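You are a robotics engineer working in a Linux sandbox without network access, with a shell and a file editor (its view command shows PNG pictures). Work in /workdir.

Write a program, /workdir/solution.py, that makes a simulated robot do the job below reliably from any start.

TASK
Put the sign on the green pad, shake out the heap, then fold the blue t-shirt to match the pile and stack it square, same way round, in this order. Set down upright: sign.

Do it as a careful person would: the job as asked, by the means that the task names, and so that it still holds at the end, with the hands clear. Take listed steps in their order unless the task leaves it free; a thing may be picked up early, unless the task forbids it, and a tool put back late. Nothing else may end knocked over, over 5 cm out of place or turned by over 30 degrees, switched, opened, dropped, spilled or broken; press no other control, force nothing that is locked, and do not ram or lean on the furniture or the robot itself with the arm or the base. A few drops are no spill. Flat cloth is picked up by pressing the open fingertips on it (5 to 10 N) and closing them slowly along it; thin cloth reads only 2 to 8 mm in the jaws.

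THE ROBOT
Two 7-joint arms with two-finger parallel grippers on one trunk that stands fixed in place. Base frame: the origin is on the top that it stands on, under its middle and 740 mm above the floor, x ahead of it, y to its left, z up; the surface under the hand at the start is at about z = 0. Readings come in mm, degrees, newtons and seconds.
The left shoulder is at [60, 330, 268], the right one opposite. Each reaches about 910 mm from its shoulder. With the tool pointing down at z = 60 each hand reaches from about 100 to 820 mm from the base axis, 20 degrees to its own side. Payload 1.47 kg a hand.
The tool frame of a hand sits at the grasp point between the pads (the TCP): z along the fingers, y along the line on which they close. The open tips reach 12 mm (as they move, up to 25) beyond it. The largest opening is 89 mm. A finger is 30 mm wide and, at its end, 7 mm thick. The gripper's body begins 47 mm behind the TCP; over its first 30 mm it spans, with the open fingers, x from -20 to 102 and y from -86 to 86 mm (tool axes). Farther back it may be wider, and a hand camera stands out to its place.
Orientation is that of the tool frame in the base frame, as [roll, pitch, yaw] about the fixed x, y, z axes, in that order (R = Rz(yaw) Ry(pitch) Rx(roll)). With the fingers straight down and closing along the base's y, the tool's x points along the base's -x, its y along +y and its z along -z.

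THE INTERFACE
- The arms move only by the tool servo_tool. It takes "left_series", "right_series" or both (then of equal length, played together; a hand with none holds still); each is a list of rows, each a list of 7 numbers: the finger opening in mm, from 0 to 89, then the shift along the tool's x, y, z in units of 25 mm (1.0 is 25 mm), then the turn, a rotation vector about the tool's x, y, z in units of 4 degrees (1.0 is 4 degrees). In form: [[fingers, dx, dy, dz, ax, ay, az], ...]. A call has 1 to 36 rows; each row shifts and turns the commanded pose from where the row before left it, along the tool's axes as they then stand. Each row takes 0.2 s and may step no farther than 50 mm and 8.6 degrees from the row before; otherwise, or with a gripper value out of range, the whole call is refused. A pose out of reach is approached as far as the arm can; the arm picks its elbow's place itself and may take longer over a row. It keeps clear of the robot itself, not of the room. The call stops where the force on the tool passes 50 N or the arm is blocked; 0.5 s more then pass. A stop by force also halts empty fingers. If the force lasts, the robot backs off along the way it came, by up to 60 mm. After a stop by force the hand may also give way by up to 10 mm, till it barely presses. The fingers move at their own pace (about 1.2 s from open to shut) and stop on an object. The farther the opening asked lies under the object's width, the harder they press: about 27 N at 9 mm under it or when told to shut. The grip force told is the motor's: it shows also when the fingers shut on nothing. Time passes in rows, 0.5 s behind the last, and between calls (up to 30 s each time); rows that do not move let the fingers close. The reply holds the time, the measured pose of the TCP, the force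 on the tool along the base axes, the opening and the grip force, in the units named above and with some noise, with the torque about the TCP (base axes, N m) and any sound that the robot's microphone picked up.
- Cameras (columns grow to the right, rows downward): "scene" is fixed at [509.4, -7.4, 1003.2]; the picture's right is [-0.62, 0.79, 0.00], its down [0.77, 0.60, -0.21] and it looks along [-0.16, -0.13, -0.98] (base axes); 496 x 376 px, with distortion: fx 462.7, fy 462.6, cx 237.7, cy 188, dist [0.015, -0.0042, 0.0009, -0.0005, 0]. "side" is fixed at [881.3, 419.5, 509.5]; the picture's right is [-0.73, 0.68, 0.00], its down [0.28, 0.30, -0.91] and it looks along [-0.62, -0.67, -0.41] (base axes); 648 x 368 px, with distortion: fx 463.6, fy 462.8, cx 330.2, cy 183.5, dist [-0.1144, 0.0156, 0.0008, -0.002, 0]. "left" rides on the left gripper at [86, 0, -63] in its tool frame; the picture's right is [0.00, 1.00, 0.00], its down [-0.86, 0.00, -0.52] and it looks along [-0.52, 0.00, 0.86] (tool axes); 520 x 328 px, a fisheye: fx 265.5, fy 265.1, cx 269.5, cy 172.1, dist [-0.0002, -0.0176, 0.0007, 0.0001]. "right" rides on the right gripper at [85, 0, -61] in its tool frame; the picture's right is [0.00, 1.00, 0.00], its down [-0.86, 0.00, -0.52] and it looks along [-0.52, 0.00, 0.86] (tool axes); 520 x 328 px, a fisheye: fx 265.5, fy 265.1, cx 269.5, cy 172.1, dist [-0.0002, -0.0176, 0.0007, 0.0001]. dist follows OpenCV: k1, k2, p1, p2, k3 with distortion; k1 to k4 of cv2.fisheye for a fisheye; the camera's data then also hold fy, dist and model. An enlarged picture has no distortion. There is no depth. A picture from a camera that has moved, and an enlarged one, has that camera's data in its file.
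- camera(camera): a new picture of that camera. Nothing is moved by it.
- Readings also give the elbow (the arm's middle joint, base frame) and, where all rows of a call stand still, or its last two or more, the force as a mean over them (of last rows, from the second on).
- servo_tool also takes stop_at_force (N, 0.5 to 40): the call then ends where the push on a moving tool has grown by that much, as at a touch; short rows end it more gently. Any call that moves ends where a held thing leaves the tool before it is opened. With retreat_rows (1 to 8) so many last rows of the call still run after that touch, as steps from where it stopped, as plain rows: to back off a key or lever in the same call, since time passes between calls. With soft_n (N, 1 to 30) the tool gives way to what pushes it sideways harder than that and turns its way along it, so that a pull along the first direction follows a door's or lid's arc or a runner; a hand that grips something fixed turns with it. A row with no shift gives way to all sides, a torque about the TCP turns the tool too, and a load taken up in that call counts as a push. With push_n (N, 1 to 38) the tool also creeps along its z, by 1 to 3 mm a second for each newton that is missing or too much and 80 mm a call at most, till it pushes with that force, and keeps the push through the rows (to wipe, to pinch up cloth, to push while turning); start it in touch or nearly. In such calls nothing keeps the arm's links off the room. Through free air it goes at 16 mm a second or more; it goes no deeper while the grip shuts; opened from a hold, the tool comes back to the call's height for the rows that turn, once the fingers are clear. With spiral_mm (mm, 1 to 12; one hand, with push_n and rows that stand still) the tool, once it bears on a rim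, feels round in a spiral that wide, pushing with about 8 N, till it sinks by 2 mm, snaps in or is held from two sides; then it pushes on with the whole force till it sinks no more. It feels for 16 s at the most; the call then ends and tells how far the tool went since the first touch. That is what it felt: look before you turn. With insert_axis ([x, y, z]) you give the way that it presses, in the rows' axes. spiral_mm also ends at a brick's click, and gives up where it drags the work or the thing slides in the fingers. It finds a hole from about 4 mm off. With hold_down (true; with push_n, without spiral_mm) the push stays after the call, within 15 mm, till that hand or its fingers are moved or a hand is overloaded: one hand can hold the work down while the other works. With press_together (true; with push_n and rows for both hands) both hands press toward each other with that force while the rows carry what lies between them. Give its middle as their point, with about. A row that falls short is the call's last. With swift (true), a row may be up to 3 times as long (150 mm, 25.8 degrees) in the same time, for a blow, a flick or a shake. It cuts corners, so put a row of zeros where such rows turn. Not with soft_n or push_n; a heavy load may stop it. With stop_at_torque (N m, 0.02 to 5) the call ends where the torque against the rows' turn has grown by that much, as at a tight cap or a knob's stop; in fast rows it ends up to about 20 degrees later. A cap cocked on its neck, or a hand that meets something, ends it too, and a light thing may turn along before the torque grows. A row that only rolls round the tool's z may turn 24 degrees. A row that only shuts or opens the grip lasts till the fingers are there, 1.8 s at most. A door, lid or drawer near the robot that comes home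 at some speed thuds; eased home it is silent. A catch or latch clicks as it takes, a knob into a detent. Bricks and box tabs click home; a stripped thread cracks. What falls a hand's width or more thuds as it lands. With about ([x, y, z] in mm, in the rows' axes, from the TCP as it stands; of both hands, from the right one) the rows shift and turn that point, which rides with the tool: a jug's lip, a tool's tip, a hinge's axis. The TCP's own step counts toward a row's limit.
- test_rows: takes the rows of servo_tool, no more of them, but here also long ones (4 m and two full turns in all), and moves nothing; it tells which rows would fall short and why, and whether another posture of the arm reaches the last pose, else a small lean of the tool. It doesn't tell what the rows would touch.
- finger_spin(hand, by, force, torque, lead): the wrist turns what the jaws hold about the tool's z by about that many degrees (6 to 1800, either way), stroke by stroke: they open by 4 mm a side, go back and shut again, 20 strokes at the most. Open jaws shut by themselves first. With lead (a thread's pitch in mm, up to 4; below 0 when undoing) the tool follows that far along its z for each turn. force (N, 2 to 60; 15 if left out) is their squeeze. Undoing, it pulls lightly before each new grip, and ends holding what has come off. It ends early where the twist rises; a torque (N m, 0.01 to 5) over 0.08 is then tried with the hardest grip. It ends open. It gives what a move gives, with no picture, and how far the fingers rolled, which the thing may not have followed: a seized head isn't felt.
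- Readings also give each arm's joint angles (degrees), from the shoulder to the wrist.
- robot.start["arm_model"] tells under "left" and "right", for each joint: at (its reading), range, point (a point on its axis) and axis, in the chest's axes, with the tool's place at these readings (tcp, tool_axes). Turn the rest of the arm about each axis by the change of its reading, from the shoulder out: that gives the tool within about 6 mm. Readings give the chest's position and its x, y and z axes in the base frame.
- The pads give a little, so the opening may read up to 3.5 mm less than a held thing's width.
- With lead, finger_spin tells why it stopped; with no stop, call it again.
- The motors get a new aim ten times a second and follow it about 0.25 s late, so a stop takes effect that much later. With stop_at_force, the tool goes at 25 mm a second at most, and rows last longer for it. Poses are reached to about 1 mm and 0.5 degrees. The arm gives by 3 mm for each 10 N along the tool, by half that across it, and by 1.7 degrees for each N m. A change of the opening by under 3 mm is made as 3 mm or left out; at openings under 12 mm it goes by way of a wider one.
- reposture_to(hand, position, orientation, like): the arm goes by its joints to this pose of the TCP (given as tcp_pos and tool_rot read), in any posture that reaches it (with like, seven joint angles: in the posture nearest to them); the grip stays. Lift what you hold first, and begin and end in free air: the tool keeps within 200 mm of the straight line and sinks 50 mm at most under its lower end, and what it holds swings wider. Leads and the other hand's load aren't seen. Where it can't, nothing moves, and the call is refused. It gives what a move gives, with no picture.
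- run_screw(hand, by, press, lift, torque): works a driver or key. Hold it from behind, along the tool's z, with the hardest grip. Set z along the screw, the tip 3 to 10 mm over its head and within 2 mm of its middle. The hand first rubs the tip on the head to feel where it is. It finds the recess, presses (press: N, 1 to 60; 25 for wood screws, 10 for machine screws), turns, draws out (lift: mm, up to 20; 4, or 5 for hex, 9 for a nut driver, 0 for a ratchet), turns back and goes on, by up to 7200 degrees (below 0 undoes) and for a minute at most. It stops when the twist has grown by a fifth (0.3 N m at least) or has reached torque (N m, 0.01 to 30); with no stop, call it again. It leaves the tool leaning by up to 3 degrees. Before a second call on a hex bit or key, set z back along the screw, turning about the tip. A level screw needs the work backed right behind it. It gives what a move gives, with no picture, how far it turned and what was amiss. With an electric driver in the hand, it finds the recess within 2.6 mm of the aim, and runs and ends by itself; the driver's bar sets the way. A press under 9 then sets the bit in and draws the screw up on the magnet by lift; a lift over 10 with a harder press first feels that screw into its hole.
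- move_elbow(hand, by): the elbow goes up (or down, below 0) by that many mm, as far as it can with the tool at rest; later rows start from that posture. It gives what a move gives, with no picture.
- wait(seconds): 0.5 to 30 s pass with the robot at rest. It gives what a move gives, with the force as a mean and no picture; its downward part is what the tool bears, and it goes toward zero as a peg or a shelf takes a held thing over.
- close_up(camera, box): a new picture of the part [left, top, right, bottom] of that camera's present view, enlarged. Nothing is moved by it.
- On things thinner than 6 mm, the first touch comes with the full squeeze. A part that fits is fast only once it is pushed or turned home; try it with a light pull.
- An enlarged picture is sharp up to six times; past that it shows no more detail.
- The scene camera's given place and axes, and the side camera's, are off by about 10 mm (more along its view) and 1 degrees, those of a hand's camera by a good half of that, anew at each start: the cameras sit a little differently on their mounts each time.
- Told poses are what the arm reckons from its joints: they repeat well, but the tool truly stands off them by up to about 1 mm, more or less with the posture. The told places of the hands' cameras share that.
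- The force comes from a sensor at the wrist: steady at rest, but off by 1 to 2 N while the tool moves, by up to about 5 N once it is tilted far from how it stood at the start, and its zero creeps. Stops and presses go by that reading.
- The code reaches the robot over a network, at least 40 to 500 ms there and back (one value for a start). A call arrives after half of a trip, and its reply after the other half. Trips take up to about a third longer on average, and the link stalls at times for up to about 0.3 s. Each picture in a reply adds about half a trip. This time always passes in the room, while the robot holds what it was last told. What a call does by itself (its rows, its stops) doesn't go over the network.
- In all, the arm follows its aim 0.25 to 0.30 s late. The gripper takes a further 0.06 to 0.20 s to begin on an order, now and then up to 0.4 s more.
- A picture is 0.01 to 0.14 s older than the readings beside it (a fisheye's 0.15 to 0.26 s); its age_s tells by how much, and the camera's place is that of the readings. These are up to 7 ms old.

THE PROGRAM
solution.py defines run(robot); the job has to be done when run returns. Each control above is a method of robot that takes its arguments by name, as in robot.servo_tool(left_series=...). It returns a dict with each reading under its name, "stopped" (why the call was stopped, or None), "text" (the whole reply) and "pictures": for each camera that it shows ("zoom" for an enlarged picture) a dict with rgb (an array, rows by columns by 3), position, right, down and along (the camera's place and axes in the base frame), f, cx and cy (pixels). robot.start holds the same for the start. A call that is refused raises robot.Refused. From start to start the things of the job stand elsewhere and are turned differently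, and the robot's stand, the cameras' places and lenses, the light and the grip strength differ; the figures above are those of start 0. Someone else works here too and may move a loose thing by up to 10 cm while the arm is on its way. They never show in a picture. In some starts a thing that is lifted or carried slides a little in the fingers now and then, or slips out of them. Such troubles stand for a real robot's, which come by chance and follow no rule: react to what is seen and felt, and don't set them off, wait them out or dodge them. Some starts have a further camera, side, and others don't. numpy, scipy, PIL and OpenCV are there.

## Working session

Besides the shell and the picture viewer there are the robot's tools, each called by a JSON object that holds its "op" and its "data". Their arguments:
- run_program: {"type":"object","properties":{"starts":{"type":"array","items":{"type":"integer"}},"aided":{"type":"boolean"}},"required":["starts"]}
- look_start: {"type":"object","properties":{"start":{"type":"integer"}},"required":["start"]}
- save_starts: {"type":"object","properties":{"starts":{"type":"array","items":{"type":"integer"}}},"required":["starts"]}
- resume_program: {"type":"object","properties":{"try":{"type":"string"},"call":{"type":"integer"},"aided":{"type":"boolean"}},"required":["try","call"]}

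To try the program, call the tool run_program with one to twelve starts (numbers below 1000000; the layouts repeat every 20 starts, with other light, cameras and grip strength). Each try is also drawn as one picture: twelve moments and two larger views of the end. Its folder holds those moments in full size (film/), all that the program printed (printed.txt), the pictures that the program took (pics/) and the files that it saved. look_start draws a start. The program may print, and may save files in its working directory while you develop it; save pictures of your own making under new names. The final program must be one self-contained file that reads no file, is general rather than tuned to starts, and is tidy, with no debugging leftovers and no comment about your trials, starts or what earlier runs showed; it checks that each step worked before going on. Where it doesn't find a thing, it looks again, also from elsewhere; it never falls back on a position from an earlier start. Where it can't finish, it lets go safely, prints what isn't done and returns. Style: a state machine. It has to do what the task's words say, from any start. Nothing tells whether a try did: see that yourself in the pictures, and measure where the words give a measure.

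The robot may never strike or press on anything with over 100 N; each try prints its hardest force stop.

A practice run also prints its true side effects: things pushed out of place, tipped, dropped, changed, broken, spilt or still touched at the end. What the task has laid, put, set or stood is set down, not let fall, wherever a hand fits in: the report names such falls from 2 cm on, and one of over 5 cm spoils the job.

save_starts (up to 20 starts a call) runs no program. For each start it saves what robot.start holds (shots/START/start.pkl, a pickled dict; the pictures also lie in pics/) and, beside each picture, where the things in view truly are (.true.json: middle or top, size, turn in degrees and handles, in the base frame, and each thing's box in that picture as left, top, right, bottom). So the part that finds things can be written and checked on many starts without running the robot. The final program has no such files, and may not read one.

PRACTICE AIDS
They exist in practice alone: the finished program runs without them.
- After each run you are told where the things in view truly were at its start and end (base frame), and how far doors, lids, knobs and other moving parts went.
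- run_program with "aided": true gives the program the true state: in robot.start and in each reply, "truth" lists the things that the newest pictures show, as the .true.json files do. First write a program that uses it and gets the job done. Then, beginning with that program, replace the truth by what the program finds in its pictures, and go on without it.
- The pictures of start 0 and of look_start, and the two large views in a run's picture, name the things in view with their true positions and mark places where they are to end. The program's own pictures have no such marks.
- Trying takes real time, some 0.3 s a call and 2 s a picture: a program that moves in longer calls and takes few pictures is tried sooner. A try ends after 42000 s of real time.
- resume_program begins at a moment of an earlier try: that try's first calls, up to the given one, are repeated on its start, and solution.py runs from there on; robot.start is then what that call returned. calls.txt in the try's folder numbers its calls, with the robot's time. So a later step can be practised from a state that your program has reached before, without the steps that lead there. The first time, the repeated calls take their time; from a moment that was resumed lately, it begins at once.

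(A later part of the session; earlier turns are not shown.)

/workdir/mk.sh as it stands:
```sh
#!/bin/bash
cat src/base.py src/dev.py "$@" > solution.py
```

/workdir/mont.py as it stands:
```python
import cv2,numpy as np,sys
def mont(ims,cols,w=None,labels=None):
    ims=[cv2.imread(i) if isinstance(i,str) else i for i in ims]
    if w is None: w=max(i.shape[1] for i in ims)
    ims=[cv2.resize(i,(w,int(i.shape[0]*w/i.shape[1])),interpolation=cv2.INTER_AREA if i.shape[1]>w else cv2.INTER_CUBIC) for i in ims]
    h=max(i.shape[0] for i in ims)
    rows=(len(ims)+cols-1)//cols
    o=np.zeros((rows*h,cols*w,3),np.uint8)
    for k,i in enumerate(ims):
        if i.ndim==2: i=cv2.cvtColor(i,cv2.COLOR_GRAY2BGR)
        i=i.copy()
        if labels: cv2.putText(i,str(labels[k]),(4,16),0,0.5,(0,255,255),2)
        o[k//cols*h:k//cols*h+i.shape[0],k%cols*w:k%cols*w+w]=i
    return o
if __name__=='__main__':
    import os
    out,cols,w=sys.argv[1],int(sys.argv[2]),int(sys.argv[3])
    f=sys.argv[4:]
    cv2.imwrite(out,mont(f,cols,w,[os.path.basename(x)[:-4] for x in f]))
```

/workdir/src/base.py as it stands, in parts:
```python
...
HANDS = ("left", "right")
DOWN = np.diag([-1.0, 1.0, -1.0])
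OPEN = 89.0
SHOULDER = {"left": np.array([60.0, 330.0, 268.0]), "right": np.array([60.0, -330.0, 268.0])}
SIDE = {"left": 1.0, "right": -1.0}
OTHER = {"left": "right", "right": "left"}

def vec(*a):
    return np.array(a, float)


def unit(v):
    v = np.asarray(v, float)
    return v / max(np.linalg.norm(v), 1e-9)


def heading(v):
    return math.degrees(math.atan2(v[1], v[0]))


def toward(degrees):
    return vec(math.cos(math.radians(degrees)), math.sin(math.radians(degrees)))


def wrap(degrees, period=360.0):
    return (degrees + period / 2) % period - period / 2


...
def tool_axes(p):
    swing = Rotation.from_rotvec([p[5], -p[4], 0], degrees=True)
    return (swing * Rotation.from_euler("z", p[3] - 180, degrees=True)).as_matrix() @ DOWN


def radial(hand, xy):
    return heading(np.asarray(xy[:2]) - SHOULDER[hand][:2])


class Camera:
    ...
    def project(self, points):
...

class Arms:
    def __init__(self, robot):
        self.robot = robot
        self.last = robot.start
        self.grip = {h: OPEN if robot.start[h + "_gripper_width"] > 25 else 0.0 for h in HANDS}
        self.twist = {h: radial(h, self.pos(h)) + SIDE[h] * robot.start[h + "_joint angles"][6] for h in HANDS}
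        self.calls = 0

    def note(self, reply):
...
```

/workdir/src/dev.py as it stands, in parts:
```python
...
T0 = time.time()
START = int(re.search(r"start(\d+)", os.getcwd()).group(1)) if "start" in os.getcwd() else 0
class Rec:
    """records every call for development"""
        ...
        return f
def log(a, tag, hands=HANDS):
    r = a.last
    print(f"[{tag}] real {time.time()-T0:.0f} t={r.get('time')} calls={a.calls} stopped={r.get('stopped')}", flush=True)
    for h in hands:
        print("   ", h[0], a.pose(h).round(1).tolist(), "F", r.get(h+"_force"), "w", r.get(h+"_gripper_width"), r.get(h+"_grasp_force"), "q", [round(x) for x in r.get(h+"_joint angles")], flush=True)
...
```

```bash
cd /workdir
cat runs/003_start1/printed.txt | head -12 | cut -c1-200; python3 - <<'E'
import pickle,numpy as np
from scipy.spatial.transform import Rotation as Ro
for s in (0,1,2,3):
    L=pickle.load(open(f'runs/003_start{s}/rec.pkl','rb'))
    def meas(r,h): return np.array(r[h+'_tcp_pos']),Ro.from_euler('xyz',r[h+'_tool_rot'],degrees=True).as_matrix()
    def integ(p,R,rows):
        for x in rows:
            p=p+R@np.array(x[1:4])*25; R=R@Ro.from_rotvec(np.array(x[4:])*4,degrees=True).as_matrix()
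        return p,R
    prev=L[0][2]; cmd={h:meas(prev,h) for h in('left','right')}
    for n,kw,r,t in L[1:]:
        if n!='servo_tool': continue
        h='left'
        a=integ(*meas(prev,h),kw[h+'_series']); b=integ(*cmd[h],kw[h+'_series']); m=meas(r,h)
        extra=[l for l in r['text'].split('\n') if not l.startswith(('left_','right_','chest','time'))]
        print(s,len(kw[h+'_series']),round(r['time']-prev['time'],1),'meas',(m[0]-a[0]).round(1),'cmd',(m[0]-b[0]).round(1),[e[:230] for e in extra if 'allow a turn' not in e])
        cmd[h]=b if np.linalg.norm(m[0]-b[0])<8 and not r['stopped'] else m
        prev=r
E
```

```text
wall 1798576365.5476947
[start] real 0 t=0.0 calls=0 stopped=None
    l [379.0, 100.0, 325.3, -179.9, -0.0, 0.0] F [0.0, 0.0, 0.0] w 88.8 0.0 q [38, -17, -2, 118, 0, 79, -144]
    r [325.9, -217.0, 356.3, 180.2, -0.1, -0.1] F [0.0, 0.0, 0.0] w 88.8 0.0 q [61, -42, -24, 127, -16, 92, -138]
[above] real 13 t=3.8 calls=1 stopped=None
    l [400.0, 400.0, 32.1, 0.2, 0.1, 0.1] F [0.3, 0.1, 0.1] w 45.2 0.2 q [-7, 1, -4, 154, 0, 24, -12]
[push] real 19 t=5.3 calls=2 stopped=None
    l [400.1, 399.8, 23.8, 0.0, 0.2, 0.1] F [0.1, 0.3, 0.0] w 45.2 0.1 q [-7, 3, -4, 154, 0, 22, -12]
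t: [-179.9, -0.1, -179.8]
right_force: [0.0, 0.0, 0.0]
right_moment: [0.01, 0.01, 0.0]
right_gripper_width: 88.8
0 9 2.5 meas [-0.4  0.3  0.6] cmd [-0.4  0.3  0.6] []
0 2 1.1 meas [ 0.3 -0.5 -0.2] cmd [-0.1 -0.2  0.4] []
0 6 2.9 meas [ 0.2 -0.6 -0.2] cmd [0.4 0.1 0.5] []
0 2 2.0 meas [-0.3 -0.3 -0.3] cmd [ 0.4 -0.2  0.3] []
0 1 1.8 meas [-0.6 -0.3 -0.3] cmd [-0.1 -0.5 -0. ] []
0 1 1.7 meas [ 0.3 -0.1  0.7] cmd [ 0.3 -0.7  0.7] []
0 8 3.1 meas [-1.   0.5 -0.8] cmd [-0.2 -0.2 -0.2] []
0 6 3.1 meas [1.  0.3 0. ] cmd [ 0.8  0.1 -0.2] []
0 7 2.9 meas [ 0.5  0.  -0.3] cmd [ 1.3  0.1 -0.5] []
0 5 1.7 meas [-0.5 -3.  -0.7] cmd [-2.1 -0.  -0.2] []
1 14 3.8 meas [0.  0.  0.1] cmd [0.  0.  0.1] []
1 3 1.5 meas [ 0.1 -0.2 -8.2] cmd [ 0.1 -0.2 -8.1] []
1 1 1.7 meas [-0.3  0.5  0.7] cmd [-0.3  0.5  0.7] []
1 3 1.5 meas [0. 0. 0.] cmd [-0.3  0.5  0.7] []
1 1 1.6 meas [ 0.1 -1.  -1.2] cmd [-0.1 -0.4 -0.5] []
1 3 1.5 meas [-0.1  0.2 -0.3] cmd [-0.4 -0.3 -0.8] []
1 3 1.5 meas [0.4 0.4 0.6] cmd [ 0.   0.1 -0.2] []
1 3 1.5 meas [-0.7  0.1 -0.4] cmd [-0.7  0.1 -0.6] []
1 3 1.5 meas [ 0.8 -0.1  0.6] cmd [ 0.1  0.  -0. ] []
1 3 1.5 meas [0.7 0.  1.6] cmd [0.8 0.  1.6] []
1 3 2.6 meas [0.3 0.3 0.7] cmd [1.1 0.3 2.3] []
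1 1 2.1 meas [-1.  -0.6  2.5] cmd [ 0.1 -0.3  4.8] ['stopped in row 1 (left hand): the held thing left the tool; the commanded pose is now the measured one']
1 1 1.6 meas [0.8 0.3 0.2] cmd [0.8 0.3 0.2] []
1 9 2.5 meas [ 0.7  0.2 12.3] cmd [ 1.4  0.5 12.5] ["stopped in row 8 (left hand): the force on the tool changed by as much as was asked; the commanded pose now lies on the row's line, as far along as the tool got"]
1 1 2.6 meas [ 2.7  1.4 12.7] cmd [ 2.7  1.4 12.7] ['stopped in row 1 (left hand): the held thing left the tool; the commanded pose is now the measured one']
1 1 1.7 meas [-0.4 -0.8 -1.7] cmd [-0.4 -0.8 -1.7] []
1 9 4.1 meas [ 0.2  0.7 -4. ] cmd [-0.2 -0.1 -5.7] []
2 11 2.9 meas [ 0.1  0.6 -0.1] cmd [ 0.1  0.6 -0.1] []
2 6 2.0 meas [0.2 0.6 0.9] cmd [0.6 0.7 2.8] []
2 2 1.2 meas [ -2.  133.3  -2.4] cmd [ -1.1 134.   -0. ] ['left hand out of reach, approached as far as the arm can: row 1 (row 1: the arm is stretched; short by 59.0 mm and 3.0 degrees)']
2 2 2.4 meas [0.8 0.6 1.5] cmd [0.8 0.6 1.5] []
2 2 2.2 meas [ 6.1 22.6 -1.7] cmd [ 6.9 23.2  0.3] ['left hand out of reach, approached as far as the arm can: row 2 (row 2: the arm is stretched; short by 24.0 mm and 2.0 degrees)']
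2 4 2.3 meas [10.1 -3.9  0.1] cmd [10.1 -3.9  0.1] ['left hand out of reach, approached as far as the arm can: row 4 (row 4: the arm would meet the other arm; short by 12.0 mm and 2.0 degrees)']
2 2 0.8 meas [ 11.4 134.6   0. ] cmd [ 11.4 134.6   0. ] ['left hand out of reach, approached as far as the arm can: row 1 (row 1: the arm would meet the other arm; short by 67.0 mm and 14.0 degrees)']
2 3 1.3 meas [-0.5 -0.1  0.4] cmd [-0.5 -0.1  0.4] []
2 2 1.8 meas [-0.5 -0.5  2.7] cmd [-0.6 -0.4  1.2] []
2 4 1.5 meas [0.  0.4 0.4] cmd [-0.5 -0.1  1. ] []
2 4 1.4 meas [0.8 0.5 0.2] cmd [-1.2  0.   0.5] []
2 5 2.5 meas [ 0.7 -1.   0.5] cmd [-0.6  1.1  3.7] []
3 12 3.2 meas [-0.7  0.7  0.2] cmd [-0.7  0.7  0.2] []
3 5 3.1 meas [-1.5 -0.9 -2.4] cmd [ 0.7  1.1 -0.1] []
3 2 4.5 meas [-19.3  -1.5 -41.1] cmd [-18.7  -0.2 -41.2] ['left hand out of reach, approached as far as the arm can: row 2 (row 2: the arm is stretched; short by 45.0 mm and 0.0 degrees)', 'right hand out of reach, approached as far as the arm can: row 2 (row 2: the arm is stretched; short by 33.0 mm and 0.0 degrees)']
```

```bash
cd /workdir; cat > tools.py <<'E'
import pickle,glob,os,sys,cv2,numpy as np
exec(open('/workdir/src/base.py').read())
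from mont import mont
def cam(f): return Camera(pickle.load(open(f,'rb')))
def ortho(c,z=0,x=(-200,800),y=(-700,800),s=1.5,grid=True):
    xs=np.arange(x[1],x[0],-s); ys=np.arange(y[1],y[0],-s)
    X,Y=np.meshgrid(xs,ys,indexing='ij')
    uv=c.project(np.stack([X,Y,np.full_like(X,z)],-1)).astype(np.float32)
    im=cv2.remap(c.rgb[...,::-1],uv[...,0],uv[...,1],cv2.INTER_CUBIC)
    if grid:
        for gx in range(int(np.ceil(x[0]/100))*100,x[1],100):
            for gy in range(int(np.ceil(y[0]/100))*100,y[1],100):
                p=(int((y[1]-gy)/s),int((x[1]-gx)/s)); cv2.circle(im,p,2,(0,255,255) if gx and gy else (0,0,255),-1)
    return im
E
python3 - <<'E'
from tools import *
d='runs/003_start3/raw/'
print(sorted(os.listdir(d)))
cv2.imwrite('v/a.jpg',mont([ortho(cam(d+f)) for f in ('009_left.pkl','010_right.pkl')]+[ortho(cam(f)) for f in ('runs/003_start7/raw/002_scene.pkl','runs/003_start6/raw/002_scene.pkl')],2,900))
E
```

```text
['000_left.pkl', '000_right.pkl', '000_scene.pkl', '000_side.pkl', '002_scene.pkl', '003_side.pkl', '005_left.pkl', '006_right.pkl', '007_scene.pkl', '009_left.pkl', '010_right.pkl', '011_zoom.pkl', '012_zoom.pkl', '013_zoom.pkl']
```

View /workdir/v/a.jpg

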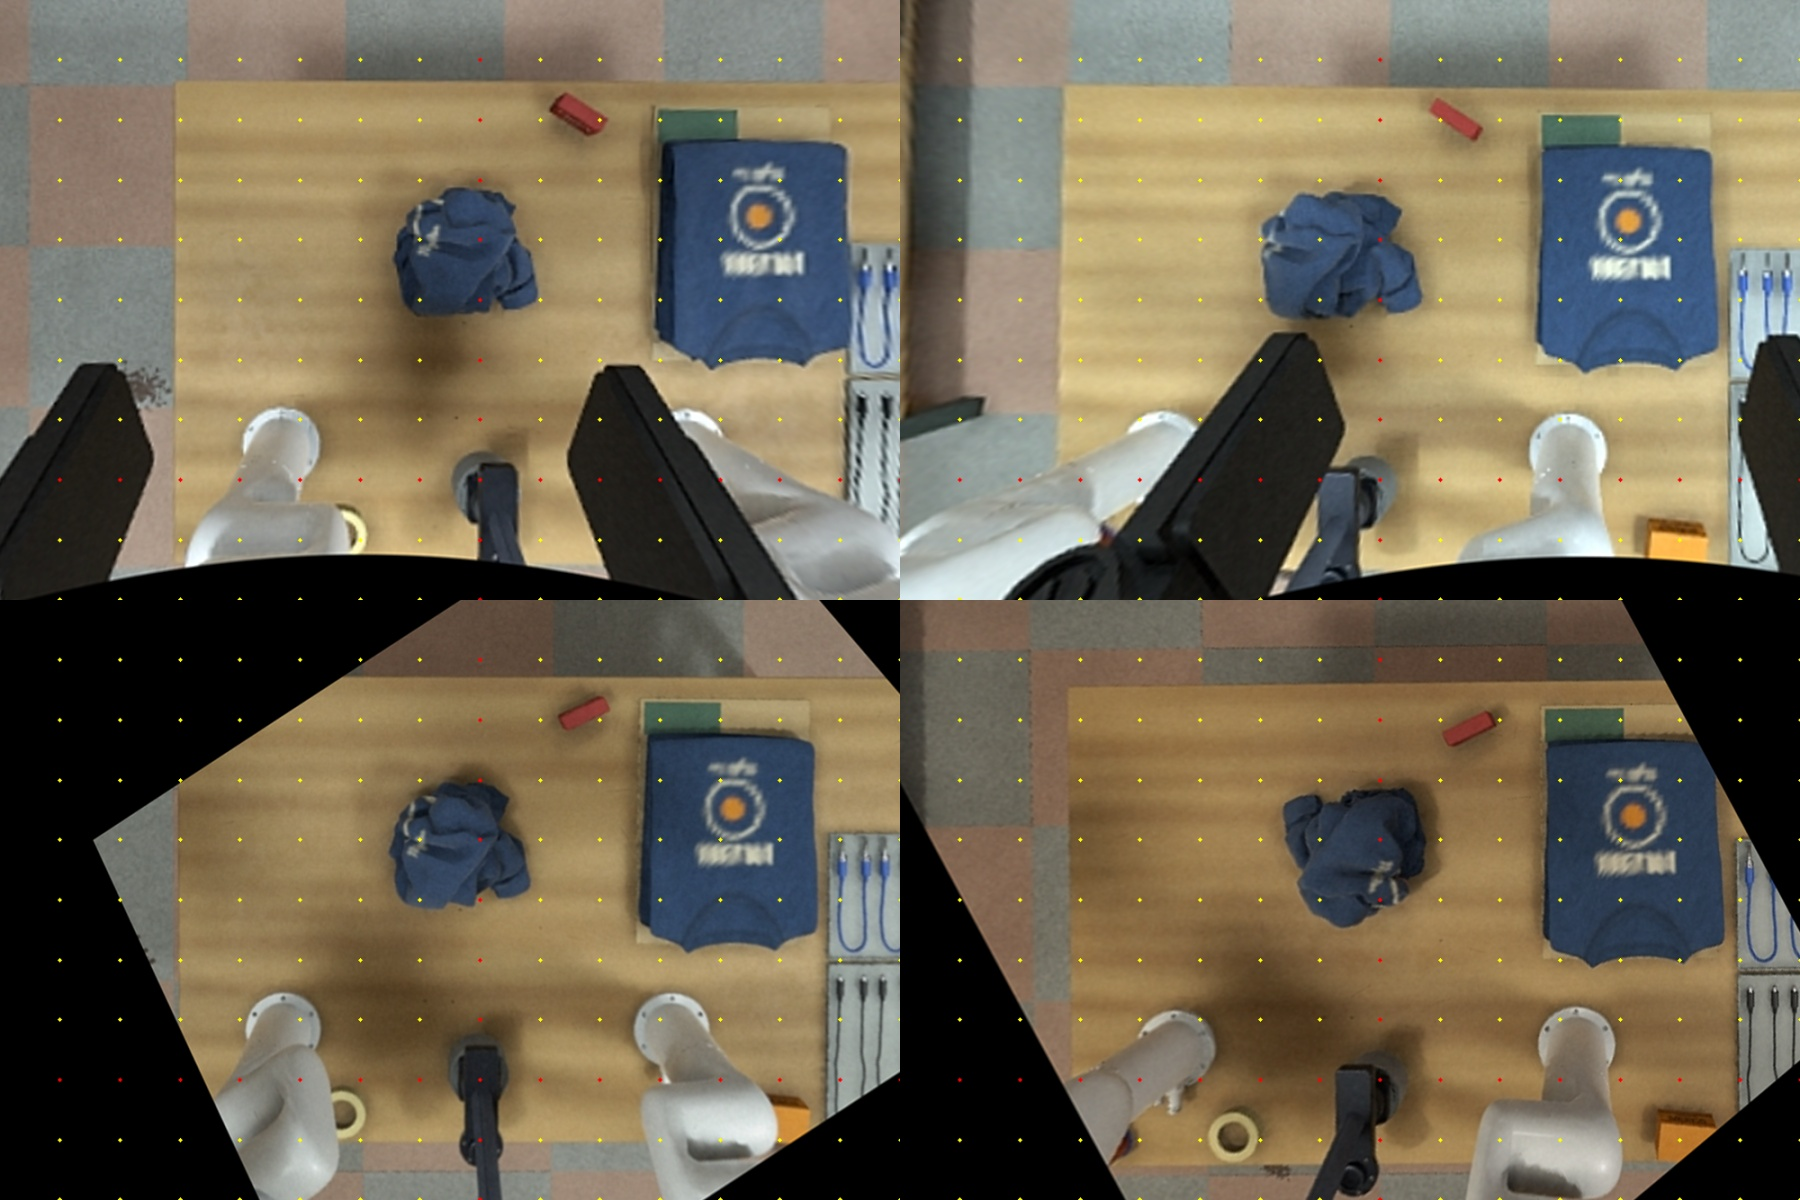

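```bash
cd /workdir; cat > e3.py <<'E'
def run(robot):
    open("/workdir/wall.txt","a").write(f"{os.getcwd()} begin {time.time():.0f} t={robot.start.get('time')}\n")
    for i in range(4): robot.wait(seconds=5)
    open("/workdir/wall.txt","a").write(f"{os.getcwd()} end {time.time():.0f}\n")
E
./mk.sh e3.py; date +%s > wall.txt
```

```text
(no output)
```

{"op": "resume_program", "data": {"try": "003_start1", "call": 17}}

```text
start 1: the program ran to its end; ended at 58 s after 4 calls; force stops 0; side effects: none; picture: runs/004_start1/film.png
truly, at the start (base frame, mm): sign middle [573.0, -158.0, 20.0], turned 68.0 degrees; green pad top [585.0, -348.0, 6.0], turned 90.0 degrees; blue tour t-shirt middle [386.0, 15.0, 41.0], its own corners (two of the hem, then the upper outer ends) [[481.0, 28.0, 9.0], [378.0, -7.0, 1.0], [472.0, 122.0, 8.0], [461.0, -49.0, 1.0]], the middle of its top edge [280.0, 50.0, 4.0], 12% lying open; folded tour t-shirt middle [375.0, -426.0, 35.0], turned 91.0 degrees; folded tour t-shirt middle [369.0, -418.0, 15.0], turned 89.0 degrees; shirt board middle [410.0, -420.0, 3.0], turned 90.0 degrees
truly, at the end (base frame, mm): sign middle [573.0, -158.0, 20.0], turned 68.0 degrees; green pad top [585.0, -348.0, 6.0], turned 90.0 degrees; blue tour t-shirt middle [386.0, 15.0, 41.0], its own corners (two of the hem, then the upper outer ends) [[481.0, 28.0, 9.0], [378.0, -7.0, 1.0], [472.0, 122.0, 8.0], [461.0, -49.0, 1.0]], the middle of its top edge [280.0, 50.0, 4.0], 12% lying open; folded tour t-shirt middle [375.0, -426.0, 35.0], turned 91.0 degrees; folded tour t-shirt middle [369.0, -418.0, 15.0], turned 89.0 degrees; shirt board middle [410.0, -420.0, 3.0], turned 90.0 degrees
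```

{"op": "resume_program", "data": {"try": "003_start1", "call": 17}}

```text
start 1: the program ran to its end; ended at 58 s after 4 calls; force stops 0; side effects: none; picture: runs/005_start1/film.png
truly, at the start (base frame, mm): sign middle [573.0, -158.0, 20.0], turned 68.0 degrees; green pad top [585.0, -348.0, 6.0], turned 90.0 degrees; blue tour t-shirt middle [386.0, 15.0, 41.0], its own corners (two of the hem, then the upper outer ends) [[481.0, 28.0, 9.0], [378.0, -7.0, 1.0], [472.0, 122.0, 8.0], [461.0, -49.0, 1.0]], the middle of its top edge [280.0, 50.0, 4.0], 12% lying open; folded tour t-shirt middle [375.0, -426.0, 35.0], turned 91.0 degrees; folded tour t-shirt middle [369.0, -418.0, 15.0], turned 89.0 degrees; shirt board middle [410.0, -420.0, 3.0], turned 90.0 degrees
truly, at the end (base frame, mm): sign middle [573.0, -158.0, 20.0], turned 68.0 degrees; green pad top [585.0, -348.0, 6.0], turned 90.0 degrees; blue tour t-shirt middle [386.0, 15.0, 41.0], its own corners (two of the hem, then the upper outer ends) [[481.0, 28.0, 9.0], [378.0, -7.0, 1.0], [472.0, 122.0, 8.0], [461.0, -49.0, 1.0]], the middle of its top edge [280.0, 50.0, 4.0], 12% lying open; folded tour t-shirt middle [375.0, -426.0, 35.0], turned 91.0 degrees; folded tour t-shirt middle [369.0, -418.0, 15.0], turned 89.0 degrees; shirt board middle [410.0, -420.0, 3.0], turned 90.0 degrees
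```

```bash
cd /workdir; cat wall.txt; ls runs
```

```text
1798576729
/workdir/runs/004_start1 begin 1798576985 t=34.8
/workdir/runs/004_start1 end 1798577136
/workdir/runs/005_start1 begin 1798577226 t=34.8
/workdir/runs/005_start1 end 1798577363
002_start0
003_start0
003_start1
003_start12
003_start17
003_start2
003_start3
003_start4
003_start5
003_start6
003_start7
003_start8
003_start9
004_start1
005_start1
```

```bash
cd /workdir; python3 - <<'E'
s=open('src/base.py').read()
s=s[:s.index('class Arms')]+'''def wrist_reach(hand, xy, z, lean):
    r, t = np.linalg.norm(np.asarray(xy[:2]) - SHOULDER[hand][:2]), math.radians(lean)
    return math.hypot(r - WRIST[0] * math.sin(t) - WRIST[1] * math.cos(t),
                      z + WRIST[0] * math.cos(t) - WRIST[1] * math.sin(t) - SHOULDER[hand][2])


def reach(hand, xy, z, twist=None, lean=0.0, limit=615.0):
    """A pose that leans away from the shoulder no more than the arm's length asks for."""
    out = radial(hand, xy)
    leans = np.arange(lean, 121.0, 2.0)
    lean = leans[np.argmin([max(wrist_reach(hand, xy, z, a), limit) for a in leans])]
    return pose(xy, z, out if twist is None else twist, toward(out) * lean)


class Arms:
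    def __init__(self, robot):
        self.robot = robot
        self.last = robot.start
        self.grip = {h: OPEN if robot.start[h + "_gripper_width"] > 25 else 0.0 for h in HANDS}
        self.aim = {}
        for h in HANDS:
            twist = radial(h, robot.start[h + "_tcp_pos"]) + SIDE[h] * robot.start[h + "_joint angles"][6]
            self.aim[h] = self.measured(h, twist)
        self.calls = 0

    def measured(self, hand, twist):
        r = Rotation.from_euler("xyz", self.last[hand + "_tool_rot"], degrees=True).as_matrix()
        lean = unit(r[:2, 2]) * math.degrees(math.acos(np.clip(-r[2, 2], -1, 1)))
        x = Rotation.from_rotvec([-lean[1], lean[0], 0], degrees=True).apply(r[:, 0])
        tip = np.array(self.last[hand + "_tcp_pos"]) + TIP * r[:, 2]
        return pose(tip, tip[2], twist + wrap(heading(x) - twist), lean)

    def pose(self, hand):
        return self.aim[hand].copy()

    def look(self, camera):
        self.seen = self.robot.camera(camera=camera)
        return Camera(self.seen["pictures"][camera])

    def rows(self, hand, track):
        out, r = [], tool_axes(self.aim[hand])
        p = self.aim[hand][:3] - TIP * r[:, 2]
        for row in track:
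            s = tool_axes(row)
            q = row[:3] - TIP * s[:, 2]
            out.append([float(row[6]), *(r.T @ (q - p) / 25).tolist(),
                        *(Rotation.from_matrix(r.T @ s).as_rotvec(degrees=True) / 4).tolist()])
            p, r = q, s
        return out

    def play(self, tracks, **options):
        for k in range(0, len(next(iter(tracks.values()))), 36):
            part = {h: t[k:k + 36] for h, t in tracks.items()}
            self.last = self.robot.servo_tool(**{h + "_series": self.rows(h, t) for h, t in part.items()}, **options)
            self.calls += 1
            for h, t in part.items():
                real = self.measured(h, t[-1][3])
                exact = not self.last["stopped"] and "push_n" not in options and "out of reach" not in self.last["text"] \\
                    and np.linalg.norm(real[:3] - t[-1][:3]) < 6 and np.abs(real[3:] - t[-1][3:6]).max() < 2
                self.aim[h], self.grip[h] = t[-1][:6] if exact else real, t[-1][6]
            if self.last["stopped"]:
                break
        return self.last

    def tracks(self, legs, step=45.0):
        """Rows through legs; a leg is {hand: pose, "grip": {hand: opening}, "step": mm a row, "rows": least}."""
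        hands = [h for h in HANDS if any(h in leg or h in leg.get("grip", ()) for leg in legs)]
        now = {h: np.append(self.aim[h], self.grip[h]) for h in hands}
        out = {h: [] for h in hands}
        for leg in legs:
            goal = {h: np.append(leg.get(h, now[h][:6]), leg.get("grip", {}).get(h, now[h][6])) for h in hands}
            pace, n = leg.get("step", step), leg.get("rows", 1)
            for h in hands:
                way = [tool_axes(now[h] + (goal[h] - now[h]) * k / 8) for k in range(9)]
                spin = 8 * max(Rotation.from_matrix(r.T @ s).magnitude() for r, s in zip(way, way[1:]))
                n = max(n, math.ceil(np.linalg.norm(goal[h][:3] - now[h][:3]) / pace),
                        math.ceil(math.degrees(spin) / np.clip(pace / 4, 8.0, 23.0) if pace > 45 else math.degrees(spin) / 8.0))
            for h in hands:
                out[h] += [np.append((now[h] + (goal[h] - now[h]) * k / n)[:6], goal[h][6]) for k in range(1, n + 1)]
            now = goal
        return out

    def go(self, *legs, step=45.0, **options):
        if max(leg.get("step", step) for leg in legs) > 45:
            options["swift"] = True
        return self.play(self.tracks(legs, step), **options)
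'''
s=s.replace('OPEN = 89.0\n','OPEN = 89.0\nTIP = 25.0\nWRIST = (272.0, 76.0)\n')
open('src/base.py','w').write(s)
s=open('src/dev.py').read()
s=s[:s.index('def log(')]+'''LOGF = open("log.txt", "w")
def say(*x):
    print(*x, file=LOGF, flush=True)
def log(a, tag, hands=HANDS):
    r = a.last
    say(f"[{tag}] real {time.time()-T0:.0f} t={r.get('time')} n={len(a.robot.log)-1}", (r.get('stopped') or '')[:70], *[l[:150] for l in r["text"].split("\\n") if "reach" in l or "sound" in l],
        *[f"| {h[0]} {a.measured(h, a.aim[h][3]).round().astype(int).tolist()} F{r.get(h+'_force')} w{r.get(h+'_gripper_width')}" for h in hands])
def truth(r, name="blue"):
    for t in r.get("truth", []) or []:
        if t.get("name","").startswith(name): return t
'''
open('src/dev.py','w').write(s)
E
cat > e4.py <<'E'
def run(robot):
    robot = Rec(robot, 5400)
    a = Arms(robot)
    V = {0: dict(across=0, shake="v", end="y", first="S"), 1: dict(across=1, shake="h", end="x", first="S"),
         2: dict(across=0, shake="h", end="x", first="S"), 3: dict(across=1, shake="v", end="y", first="S"),
         4: dict(across=1, shake="h", end="none", first="top"), 5: dict(across=0, shake="v", end="sh", first="S")}[START % 6]
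    T = {}
    def see(*cams):
        for c in cams:
            a.look(c); t = truth(a.seen)
            if t: T.update(t)
        say("   truth", np.array(T["own_corners"]).astype(int).tolist(), "neck", T["neck"], "c", T["centre"], "open", T["lies_open"])
        return np.array(T["own_corners"], float)
    def twist_for(h, xy, closing):
        out = radial(h, xy)
        return out + wrap(closing + 90 - out, 180)
    def pinch(grabs, over=110):
        low = {}
        for h, (tip, outward) in grabs.items():
            u = unit(outward[:2]); xy = tip[:2] - u * (30 if V["across"] else 22)
            low[h] = reach(h, xy, 5, twist_for(h, xy, heading(u) + 90 * V["across"]), limit=635)
        up = {h: reach(h, p, max(over, 110), p[3]) for h, p in low.items()}
        a.go({**up, "grip": {h: 50 for h in low}, "step": 100}, {**up}, {**low, "step": 40})
        log(a, "at", low)
        a.go({"grip": {h: 50 for h in low}, "rows": 2}, *[{"grip": {h: g for h in low}} for g in (36, 24, 12, 0, 0)], push_n=6)
        if a.last["stopped"]:
            log(a, "stopped", low); a.go({"grip": {h: 0 for h in low}})
        log(a, "pinched", low)
    def shake(base, n=2):
        d = vec(0, 0, -130, 0, 0, 0) if V["shake"] == "v" else vec(-110, 0, -20, 0, 0, 0)
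        return [{h: p + d * k for h, p in base.items()} | {"step": 140} for _ in range(n) for k in (1, 0)]
    def eye(h, xy, z=480):
        out = radial(h, xy)
        return reach(h, np.asarray(xy[:2]) - toward(out) * 40, z, lean=25)
    def park(h): return pose((250, 600 * SIDE[h]), 450, 50 * SIDE[h])
    def hang_and_lay(h, extra={}):
        s, o = SIDE[h], OTHER[h]
        y0 = -60 if h == "left" else 210
        top = reach(h, (420, 60 * s), 1020)
        p = a.pose(h); p = reach(h, p, max(p[2], 250), p[3])
        a.go({h: p, "step": 80, **extra}, {h: top, o: reach(o, (380, -480 * s), 420, 60 * s, lean=0) + vec(0, 0, 0, 0, 10, 80 * s), "step": 100}, {h: top}, *shake({h: top}), {h: top, "rows": 3})
        log(a, "hung"); c = see("side", o)
        k = int(np.argmin(c[:, 2])); length = top[2] - c[k, 2]
        say("   length", length, k)
        z0 = length + 10
        y1 = -40 if h == "left" else 200
        a.go({h: reach(h, (420, y1), z0), o: park(o), "step": 70}, {h: reach(h, (420, y1 + 330 * s), max(z0 - 400, 60)), "step": 70},
             {h: reach(h, (420, y1 + 470 * s), max(z0 - 440, 60)), o: eye(o, (420, y1 - 30 * s)), "step": 70})
        log(a, "laid"); c = see("scene", o, "side")
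        return k, c, length
    def stretch(base, most):
        u = np.append(unit(base["left"][:2] - base["right"][:2]), [0, 0, 0, 0])
        a.go({h: base[h] + u * most / 2 * SIDE[h] for h in HANDS}, step=5, stop_at_force=3); log(a, "stretched")
        d = np.linalg.norm(a.pose("left")[:3] - a.pose("right")[:3]); say("   span", d)
        return d
    def pair(x, y, z, d): return {h: reach(h, (x, y + SIDE[h] * d / 2), z, radial(h, (x, y + SIDE[h] * d / 2))) for h in HANDS}
    def release(hands):
        a.go({"grip": {h: 45 for h in hands}, "rows": 3}, {h: reach(h, a.pose(h), a.pose(h)[2] + 110, a.pose(h)[3]) for h in hands})

    c = see("scene")
    mid = np.array(T["centre"])
    h = "left" if c[2][1] > 0 else "right"
    a.go({k: pose((330, 330 * SIDE[k]), 400, 0) if k == h else park(k) for k in HANDS}, step=96)
    if V["first"] == "top":
        p = reach(h, mid, 105, 0)
        a.go({h: reach(h, mid, 180, 0), "grip": {h: 40}}, {h: p}, {"grip": {h: 0}}); log(a, "top pinch")
        for _ in range(3):
            k, c, length = hang_and_lay(h)
            o = OTHER[h]
            pinch({o: (c[k], vec(0, -SIDE[h]))})
            a.go({h: reach(h, a.pose(h), 250), o: reach(o, a.pose(o), 350, a.pose(o)[3]), "step": 80}); release([h]); h = o
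        hang_and_lay(h)
        return
    pinch({h: (c[2] + vec(0, 8 * SIDE[h], 0), c[2] - mid)}, 200)
    k, c, length = hang_and_lay(h)
    o = OTHER[h]
    pinch({o: (c[k], vec(0, -SIDE[h]))})
    d = length - 70
    base = pair(480, 110, 680, d)
    a.go({o: reach(o, a.pose(o), 300, a.pose(o)[3]), "step": 80}, {**base, "step": 90}, {**base}, *shake(base), {**base, "rows": 2}); log(a, "diagonal")
    c = see("side", "scene")
    drop = 680 - c[:, 2].min()
    a.go({**pair(560, 110, drop + 10, d), "step": 70}, {**pair(250, 110, drop - 330, d), "step": 70}, {**pair(200, 100, 70, min(d, 740)), "step": 60}); log(a, "diag laid")
    c = see("side", "scene")
    release([o])
    a.go({o: eye(o, (430, 120 * SIDE[o] + 50), 560)}, step=96); c = see("scene", o)
    pinch({o: (c[3], vec(1, 0))})
    base = pair(480, 110, 760, 680)
    a.go({**{k: reach(k, a.pose(k), 300, a.pose(k)[3]) for k in HANDS}, "step": 80}, {**base, "step": 90}); log(a, "sleeves")
    d = stretch(base, 300) - 15
    base = pair(480, 110, 760, d)
    a.go(base, *shake(base), {**base, "rows": 2}); c = see("side", "scene")
    drop = 760 - c[:2, 2].min()
    if V["end"] == "sh":
        a.go({**pair(700, 110, drop - 130, d), "step": 70}, {**pair(600, 110, 150, d), "step": 70}, {**pair(230, 110, 60, d), "step": 60}); log(a, "sl laid")
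        see("side", "scene"); release(HANDS)
        a.go({k: eye(k, (430, 110 + 150 * SIDE[k]), 600) for k in HANDS}, step=96); see("left", "right", "side")
        a.go({k: park(k) for k in HANDS}, step=96); see("scene"); robot.wait(seconds=3); log(a, "end")
        return
    a.go({**pair(230, 110, drop + 10, d), "step": 70}, {**pair(600, 110, drop - 400, d), "step": 70}, {**pair(480, 110, 70, min(d, 720)), "step": 60}); log(a, "sl laid")
    release(HANDS)
    a.go({k: eye(k, (400, 110 + 170 * SIDE[k]), 600) for k in HANDS}, step=96); c = see("left", "right", "side")
    i = int(c[1][1] > c[0][1])
    pinch({"left": (c[i], vec(-1, 1)), "right": (c[1 - i], vec(-1, -1))})
    base = pair(450, 110, 880, 400)
    a.go({**{k: reach(k, a.pose(k), 300, a.pose(k)[3]) for k in HANDS}, "step": 80}, {**base, "step": 90}); log(a, "hem")
    d = stretch(base, 220) - 8
    base = pair(450, 110, 880, d)
    a.go(base, *shake(base), {**base, "rows": 3}); c = see("side", "scene")
    drop = 880 - min(c[2:, 2].min(), T["neck"][2])
    if V["end"] == "x":
        a.go({**pair(720, 130, drop + 10, d), "step": 70}, {**pair(720, 130, 300, d), "step": 70}, {**pair(560, 130, 100, d), "step": 60}, {**pair(190, 130, 25, d), "step": 50})
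    else:
        def along(y, z): return {"left": reach("left", (400 + d / 2, y), z), "right": reach("right", (400 - d / 2 + 40, y), z)}
        def turned(t, z): return {k: reach(k, vec(430, 110 - 250 * t) + toward(90 - 90 * t) * SIDE[k] * d / 2, z) for k in HANDS}
        a.go({**turned(0.33, 860), "step": 70}, {**turned(0.66, 830), "step": 70}, {**turned(0.9, drop + 10), "step": 70}); log(a, "turned"); see("side")
        def row(y, z): return {k: reach(k, vec(430, y) + toward(9) * SIDE[k] * d / 2, z) for k in HANDS}
        a.go({**row(130, 380), "step": 70}, {**row(380, 30), "step": 70})
    log(a, "flat"); see("side", "scene"); release(HANDS)
    a.go({k: eye(k, (430, 110 + 150 * SIDE[k]), 600) for k in HANDS}, step=96); see("left", "right", "side")
    a.go({k: park(k) for k in HANDS}, step=96); see("scene"); robot.wait(seconds=3); log(a, "end")
E
./mk.sh e4.py
cat > mock.py <<'E'
import sys,os,pickle,json,numpy as np
from scipy.spatial.transform import Rotation as Ro
st=int(sys.argv[1]); os.makedirs(f'/tmp/m/start{st}',exist_ok=True); os.chdir(f'/tmp/m/start{st}')
G={}; exec(open('/workdir/solution.py').read(),G)
S=pickle.load(open(f'/workdir/shots/{st}/start.pkl','rb'))
tr=json.load(open(f'/workdir/shots/{st}/pics/000_scene.true.json'))['things']
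class R:
    Refused=ValueError; start=S
    def __init__(s):
        s.p={h:np.array(S[h+'_tcp_pos']) for h in('left','right')}; s.R={h:Ro.from_euler('xyz',S[h+'_tool_rot'],degrees=True).as_matrix() for h in s.p}; s.t=0
    def rep(s,txt=''):
        r=dict(S); r.pop('pictures'); r['text']=txt; r['time']=round(s.t,1)
        for h in s.p: r[h+'_tcp_pos']=s.p[h].tolist(); r[h+'_tool_rot']=Ro.from_matrix(s.R[h]).as_euler('xyz',degrees=True).tolist()
        return r
    def servo_tool(s,swift=False,**k):
        txt=''
        for h in s.p:
            rows=k.get(h+'_series') or []
            assert len(rows)<=36
            for x in rows:
                m=3 if swift else 1
                assert np.linalg.norm(x[1:4])*25<=50*m and np.linalg.norm(x[4:])*4<=8.6*m,(x,swift)
                s.p[h]=s.p[h]+s.R[h]@np.array(x[1:4])*25; s.R[h]=s.R[h]@Ro.from_rotvec(np.array(x[4:])*4,degrees=True).as_matrix()
                z=s.R[h][:,2]; w=s.p[h]-247*z-G['SHOULDER'][h]; al=w@z; d=np.hypot(al,np.linalg.norm(w-al*z)-76)
                if d>640: txt=f'{h} reach {d:.0f} {s.p[h].round()}'
            if rows: n=len(rows)
        s.t+=n*.2+.9
        return s.rep(txt)
    def camera(s,camera):
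        s.t+=.2; t=[dict(x) for x in tr]
        for x in t:
            if x['name'].startswith('blue') and s.p['left'][2]+s.p['right'][2]>1300:
                x['own_corners']=[[c[0],c[1],c[2]+90] for c in x['own_corners']]
        return dict(stopped=None,text='',truth=t,pictures={camera:S['pictures'][camera]})
    def wait(s,seconds): s.t+=seconds; return s.rep()
G['run'](R())
E
for i in 0 1 2 3 4 5; do python3 mock.py $i && grep -E "reach|\[end" /tmp/m/start$i/log.txt | cut -c1-170;tail -1 /tmp/m/start$i/log.txt | cut -c1-50; done
```

```text
[stretched] real 0 t=52.7 n=27  left reach 642 [461. 594. 775.] | l [480, 600, 760, 16, 52, 15] F[-0.1, 0.0, 0.0] w88.7 | r [480, -380, 760, 13, 53, 13] F[0.0, 0.0, -0.1]
[turned] real 0 t=84.5 n=44  left reach 713 [712. -55. 877.] | l [732, -67, 886, -31, 96, -57] F[-0.1, 0.0, 0.0] w88.7 | r [128, -163, 886, 68, 29, 72] F[0.0, 0.0, -0.1] 
[flat] real 0 t=88.8 n=46  left reach 642 [711.  -0. 773.] | l [732, 428, 30, 8, 0, 0] F[-0.1, 0.0, 0.0] w88.7 | r [128, 332, 30, 84, 0, 0] F[0.0, 0.0, -0.1] w88.7
[end] real 1 t=96.3 n=56  | l [250, 600, 450, 50, 0, 0] F[-0.1, 0.0, 0.0] w88.7 | r [250, -600, 450, -50, 0, 0] F[0.0, 0.0, -0.1] w88.7
[end] real 1 t=96.3 n=56  | l [250, 600, 450, 50, 
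[stretched] real 0 t=52.9 n=27  left reach 642 [461. 594. 775.] | l [480, 600, 760, 16, 52, 15] F[0.0, 0.0, 0.0] w88.8 | r [480, -380, 760, 13, 53, 13] F[0.0, 0.0, 0.0] w
[end] real 0 t=95.2 n=54  | l [250, 600, 450, 50, 0, 0] F[0.0, 0.0, 0.0] w88.8 | r [250, -600, 450, -50, 0, 0] F[0.0, 0.0, 0.0] w88.8
[end] real 0 t=95.2 n=54  | l [250, 600, 450, 50, 
[laid] real 0 t=18.9 n=8  right reach 645 [408. 182. 926.] | l [381, 241, 480, -16, 24, -7] F[0.1, 0.0, 0.1] w88.7 | r [420, -270, 499, 9, 0, 0] F[-0.1, -0.1, 0.0] w88.7
[stretched] real 0 t=53.1 n=27  left reach 642 [461. 594. 775.] | l [480, 600, 760, 16, 52, 15] F[0.1, 0.0, 0.1] w88.7 | r [480, -380, 760, 13, 53, 13] F[-0.1, -0.1, 0.0]
[end] real 0 t=95.4 n=54  | l [250, 600, 450, 50, 0, 0] F[0.1, 0.0, 0.1] w88.7 | r [250, -600, 450, -50, 0, 0] F[-0.1, -0.1, 0.0] w88.7
[end] real 0 t=95.4 n=54  | l [250, 600, 450, 50, 
[laid] real 0 t=19.1 n=8  right reach 645 [408. 182. 927.] | l [381, 241, 480, -16, 24, -7] F[0.0, -0.1, 0.0] w88.9 | r [420, -270, 499, 9, 0, 0] F[0.0, 0.0, 0.2] w88.9
[stretched] real 0 t=53.3 n=27  left reach 642 [461. 594. 775.] | l [480, 600, 760, 16, 52, 15] F[0.0, -0.1, 0.0] w88.9 | r [480, -380, 760, 13, 53, 13] F[0.0, 0.0, 0.2] 
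[turned] real 0 t=85.1 n=44  left reach 713 [712. -55. 877.] | l [732, -67, 886, -31, 96, -57] F[0.0, -0.1, 0.0] w88.9 | r [128, -163, 886, 68, 29, 72] F[0.0, 0.0, 0.2] w
[flat] real 0 t=89.4 n=46  left reach 642 [711.  -0. 773.] | l [732, 428, 30, 8, 0, 0] F[0.0, -0.1, 0.0] w88.9 | r [128, 332, 30, 84, 0, 0] F[0.0, 0.0, 0.2] w88.9
[end] real 0 t=96.9 n=56  | l [250, 600, 450, 50, 0, 0] F[0.0, -0.1, 0.0] w88.9 | r [250, -600, 450, -50, 0, 0] F[0.0, 0.0, 0.2] w88.9
[end] real 0 t=96.9 n=56  | l [250, 600, 450, 50, 
[laid] real 0 t=35.8 n=18  right reach 645 [408. 182. 927.] | l [381, 241, 480, -16, 24, -7] F[-0.1, -0.2, 0.0] w88.8 | r [420, -270, 499, 9, 0, 0] F[0.0, 0.0, -0.1] w88.
[laid] real 0 t=74.8 n=40  right reach 645 [408. 182. 926.] | l [381, 241, 480, -16, 24, -7] F[-0.1, -0.2, 0.0] w88.8 | r [420, -270, 499, 9, 0, 0] F[0.0, 0.0, -0.1] w88.
   truth [[481, 28, 9], [378, -7, 1], [472, 122, 8
[stretched] real 0 t=52.1 n=27  left reach 642 [461. 594. 775.] | l [480, 600, 760, 16, 52, 15] F[-0.1, 0.1, 0.0] w88.7 | r [480, -380, 760, 13, 53, 13] F[0.1, 0.0, -0.1]
[end] real 0 t=67.0 n=41  | l [250, 600, 450, 50, 0, 0] F[-0.1, 0.1, 0.0] w88.7 | r [250, -600, 450, -50, 0, 0] F[0.1, 0.0, -0.1] w88.7
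[end] real 0 t=67.0 n=41  | l [250, 600, 450, 50, 
```

```bash
cd /workdir; python3 - <<'E'
s=open('e4.py').read()
s=s.replace("vec(430, 110 - 250 * t)","vec(410, 110 - 150 * t)").replace("Rec(robot, 5400)","Rec(robot, 6600)")
s=s.replace("def pinch(grabs, over=110):","def pinch(grabs, over=110, again=0):")
s=s.replace('''xy = tip[:2] - u * (30 if V["across"] else 22)''','''xy = tip[:2] - u * ((30 if V["across"] else 22) + 12 * again)''')
s=s.replace('''90 * V["across"]), limit''','''90 * (V["across"] + again)), limit''')
s=s.replace('''        log(a, "pinched", low)
''','''        log(a, "pinched", low)
        bad = {h: g for h, g in grabs.items() if a.last[h + "_gripper_width"] < 0.5 and not os.getcwd().startswith("/tmp")}
        if bad:
            if again: raise TimeoutError
            release(list(bad)); pinch(bad, over, 1)
''')
s=s.replace("y1 = -40 if h == \"left\" else 200","y1 = -40 if h == \"left\" else 160")
open('e4.py','w').write(s)
E
./mk.sh e4.py; for i in 0 3 4; do python3 mock.py $i && grep -E "reach|\[end" /tmp/m/start$i/log.txt | cut -c1-100; done
```

```text
[stretched] real 0 t=52.7 n=27  left reach 642 [461. 594. 775.] | l [480, 600, 760, 16, 52, 15] F[-0
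[turned] real 0 t=84.3 n=44  left reach 667 [692.  33. 876.] | l [712, 23, 886, -25, 103, -49] F[-0.
[end] real 0 t=95.9 n=56  | l [250, 600, 450, 50, 0, 0] F[-0.1, 0.0, 0.0] w88.7 | r [250, -600, 450,
[stretched] real 0 t=53.3 n=27  left reach 642 [461. 594. 775.] | l [480, 600, 760, 16, 52, 15] F[0.
[turned] real 0 t=84.9 n=44  left reach 667 [692.  33. 876.] | l [712, 23, 886, -25, 103, -49] F[0.0
[end] real 0 t=96.5 n=56  | l [250, 600, 450, 50, 0, 0] F[0.0, -0.1, 0.0] w88.9 | r [250, -600, 450,
```

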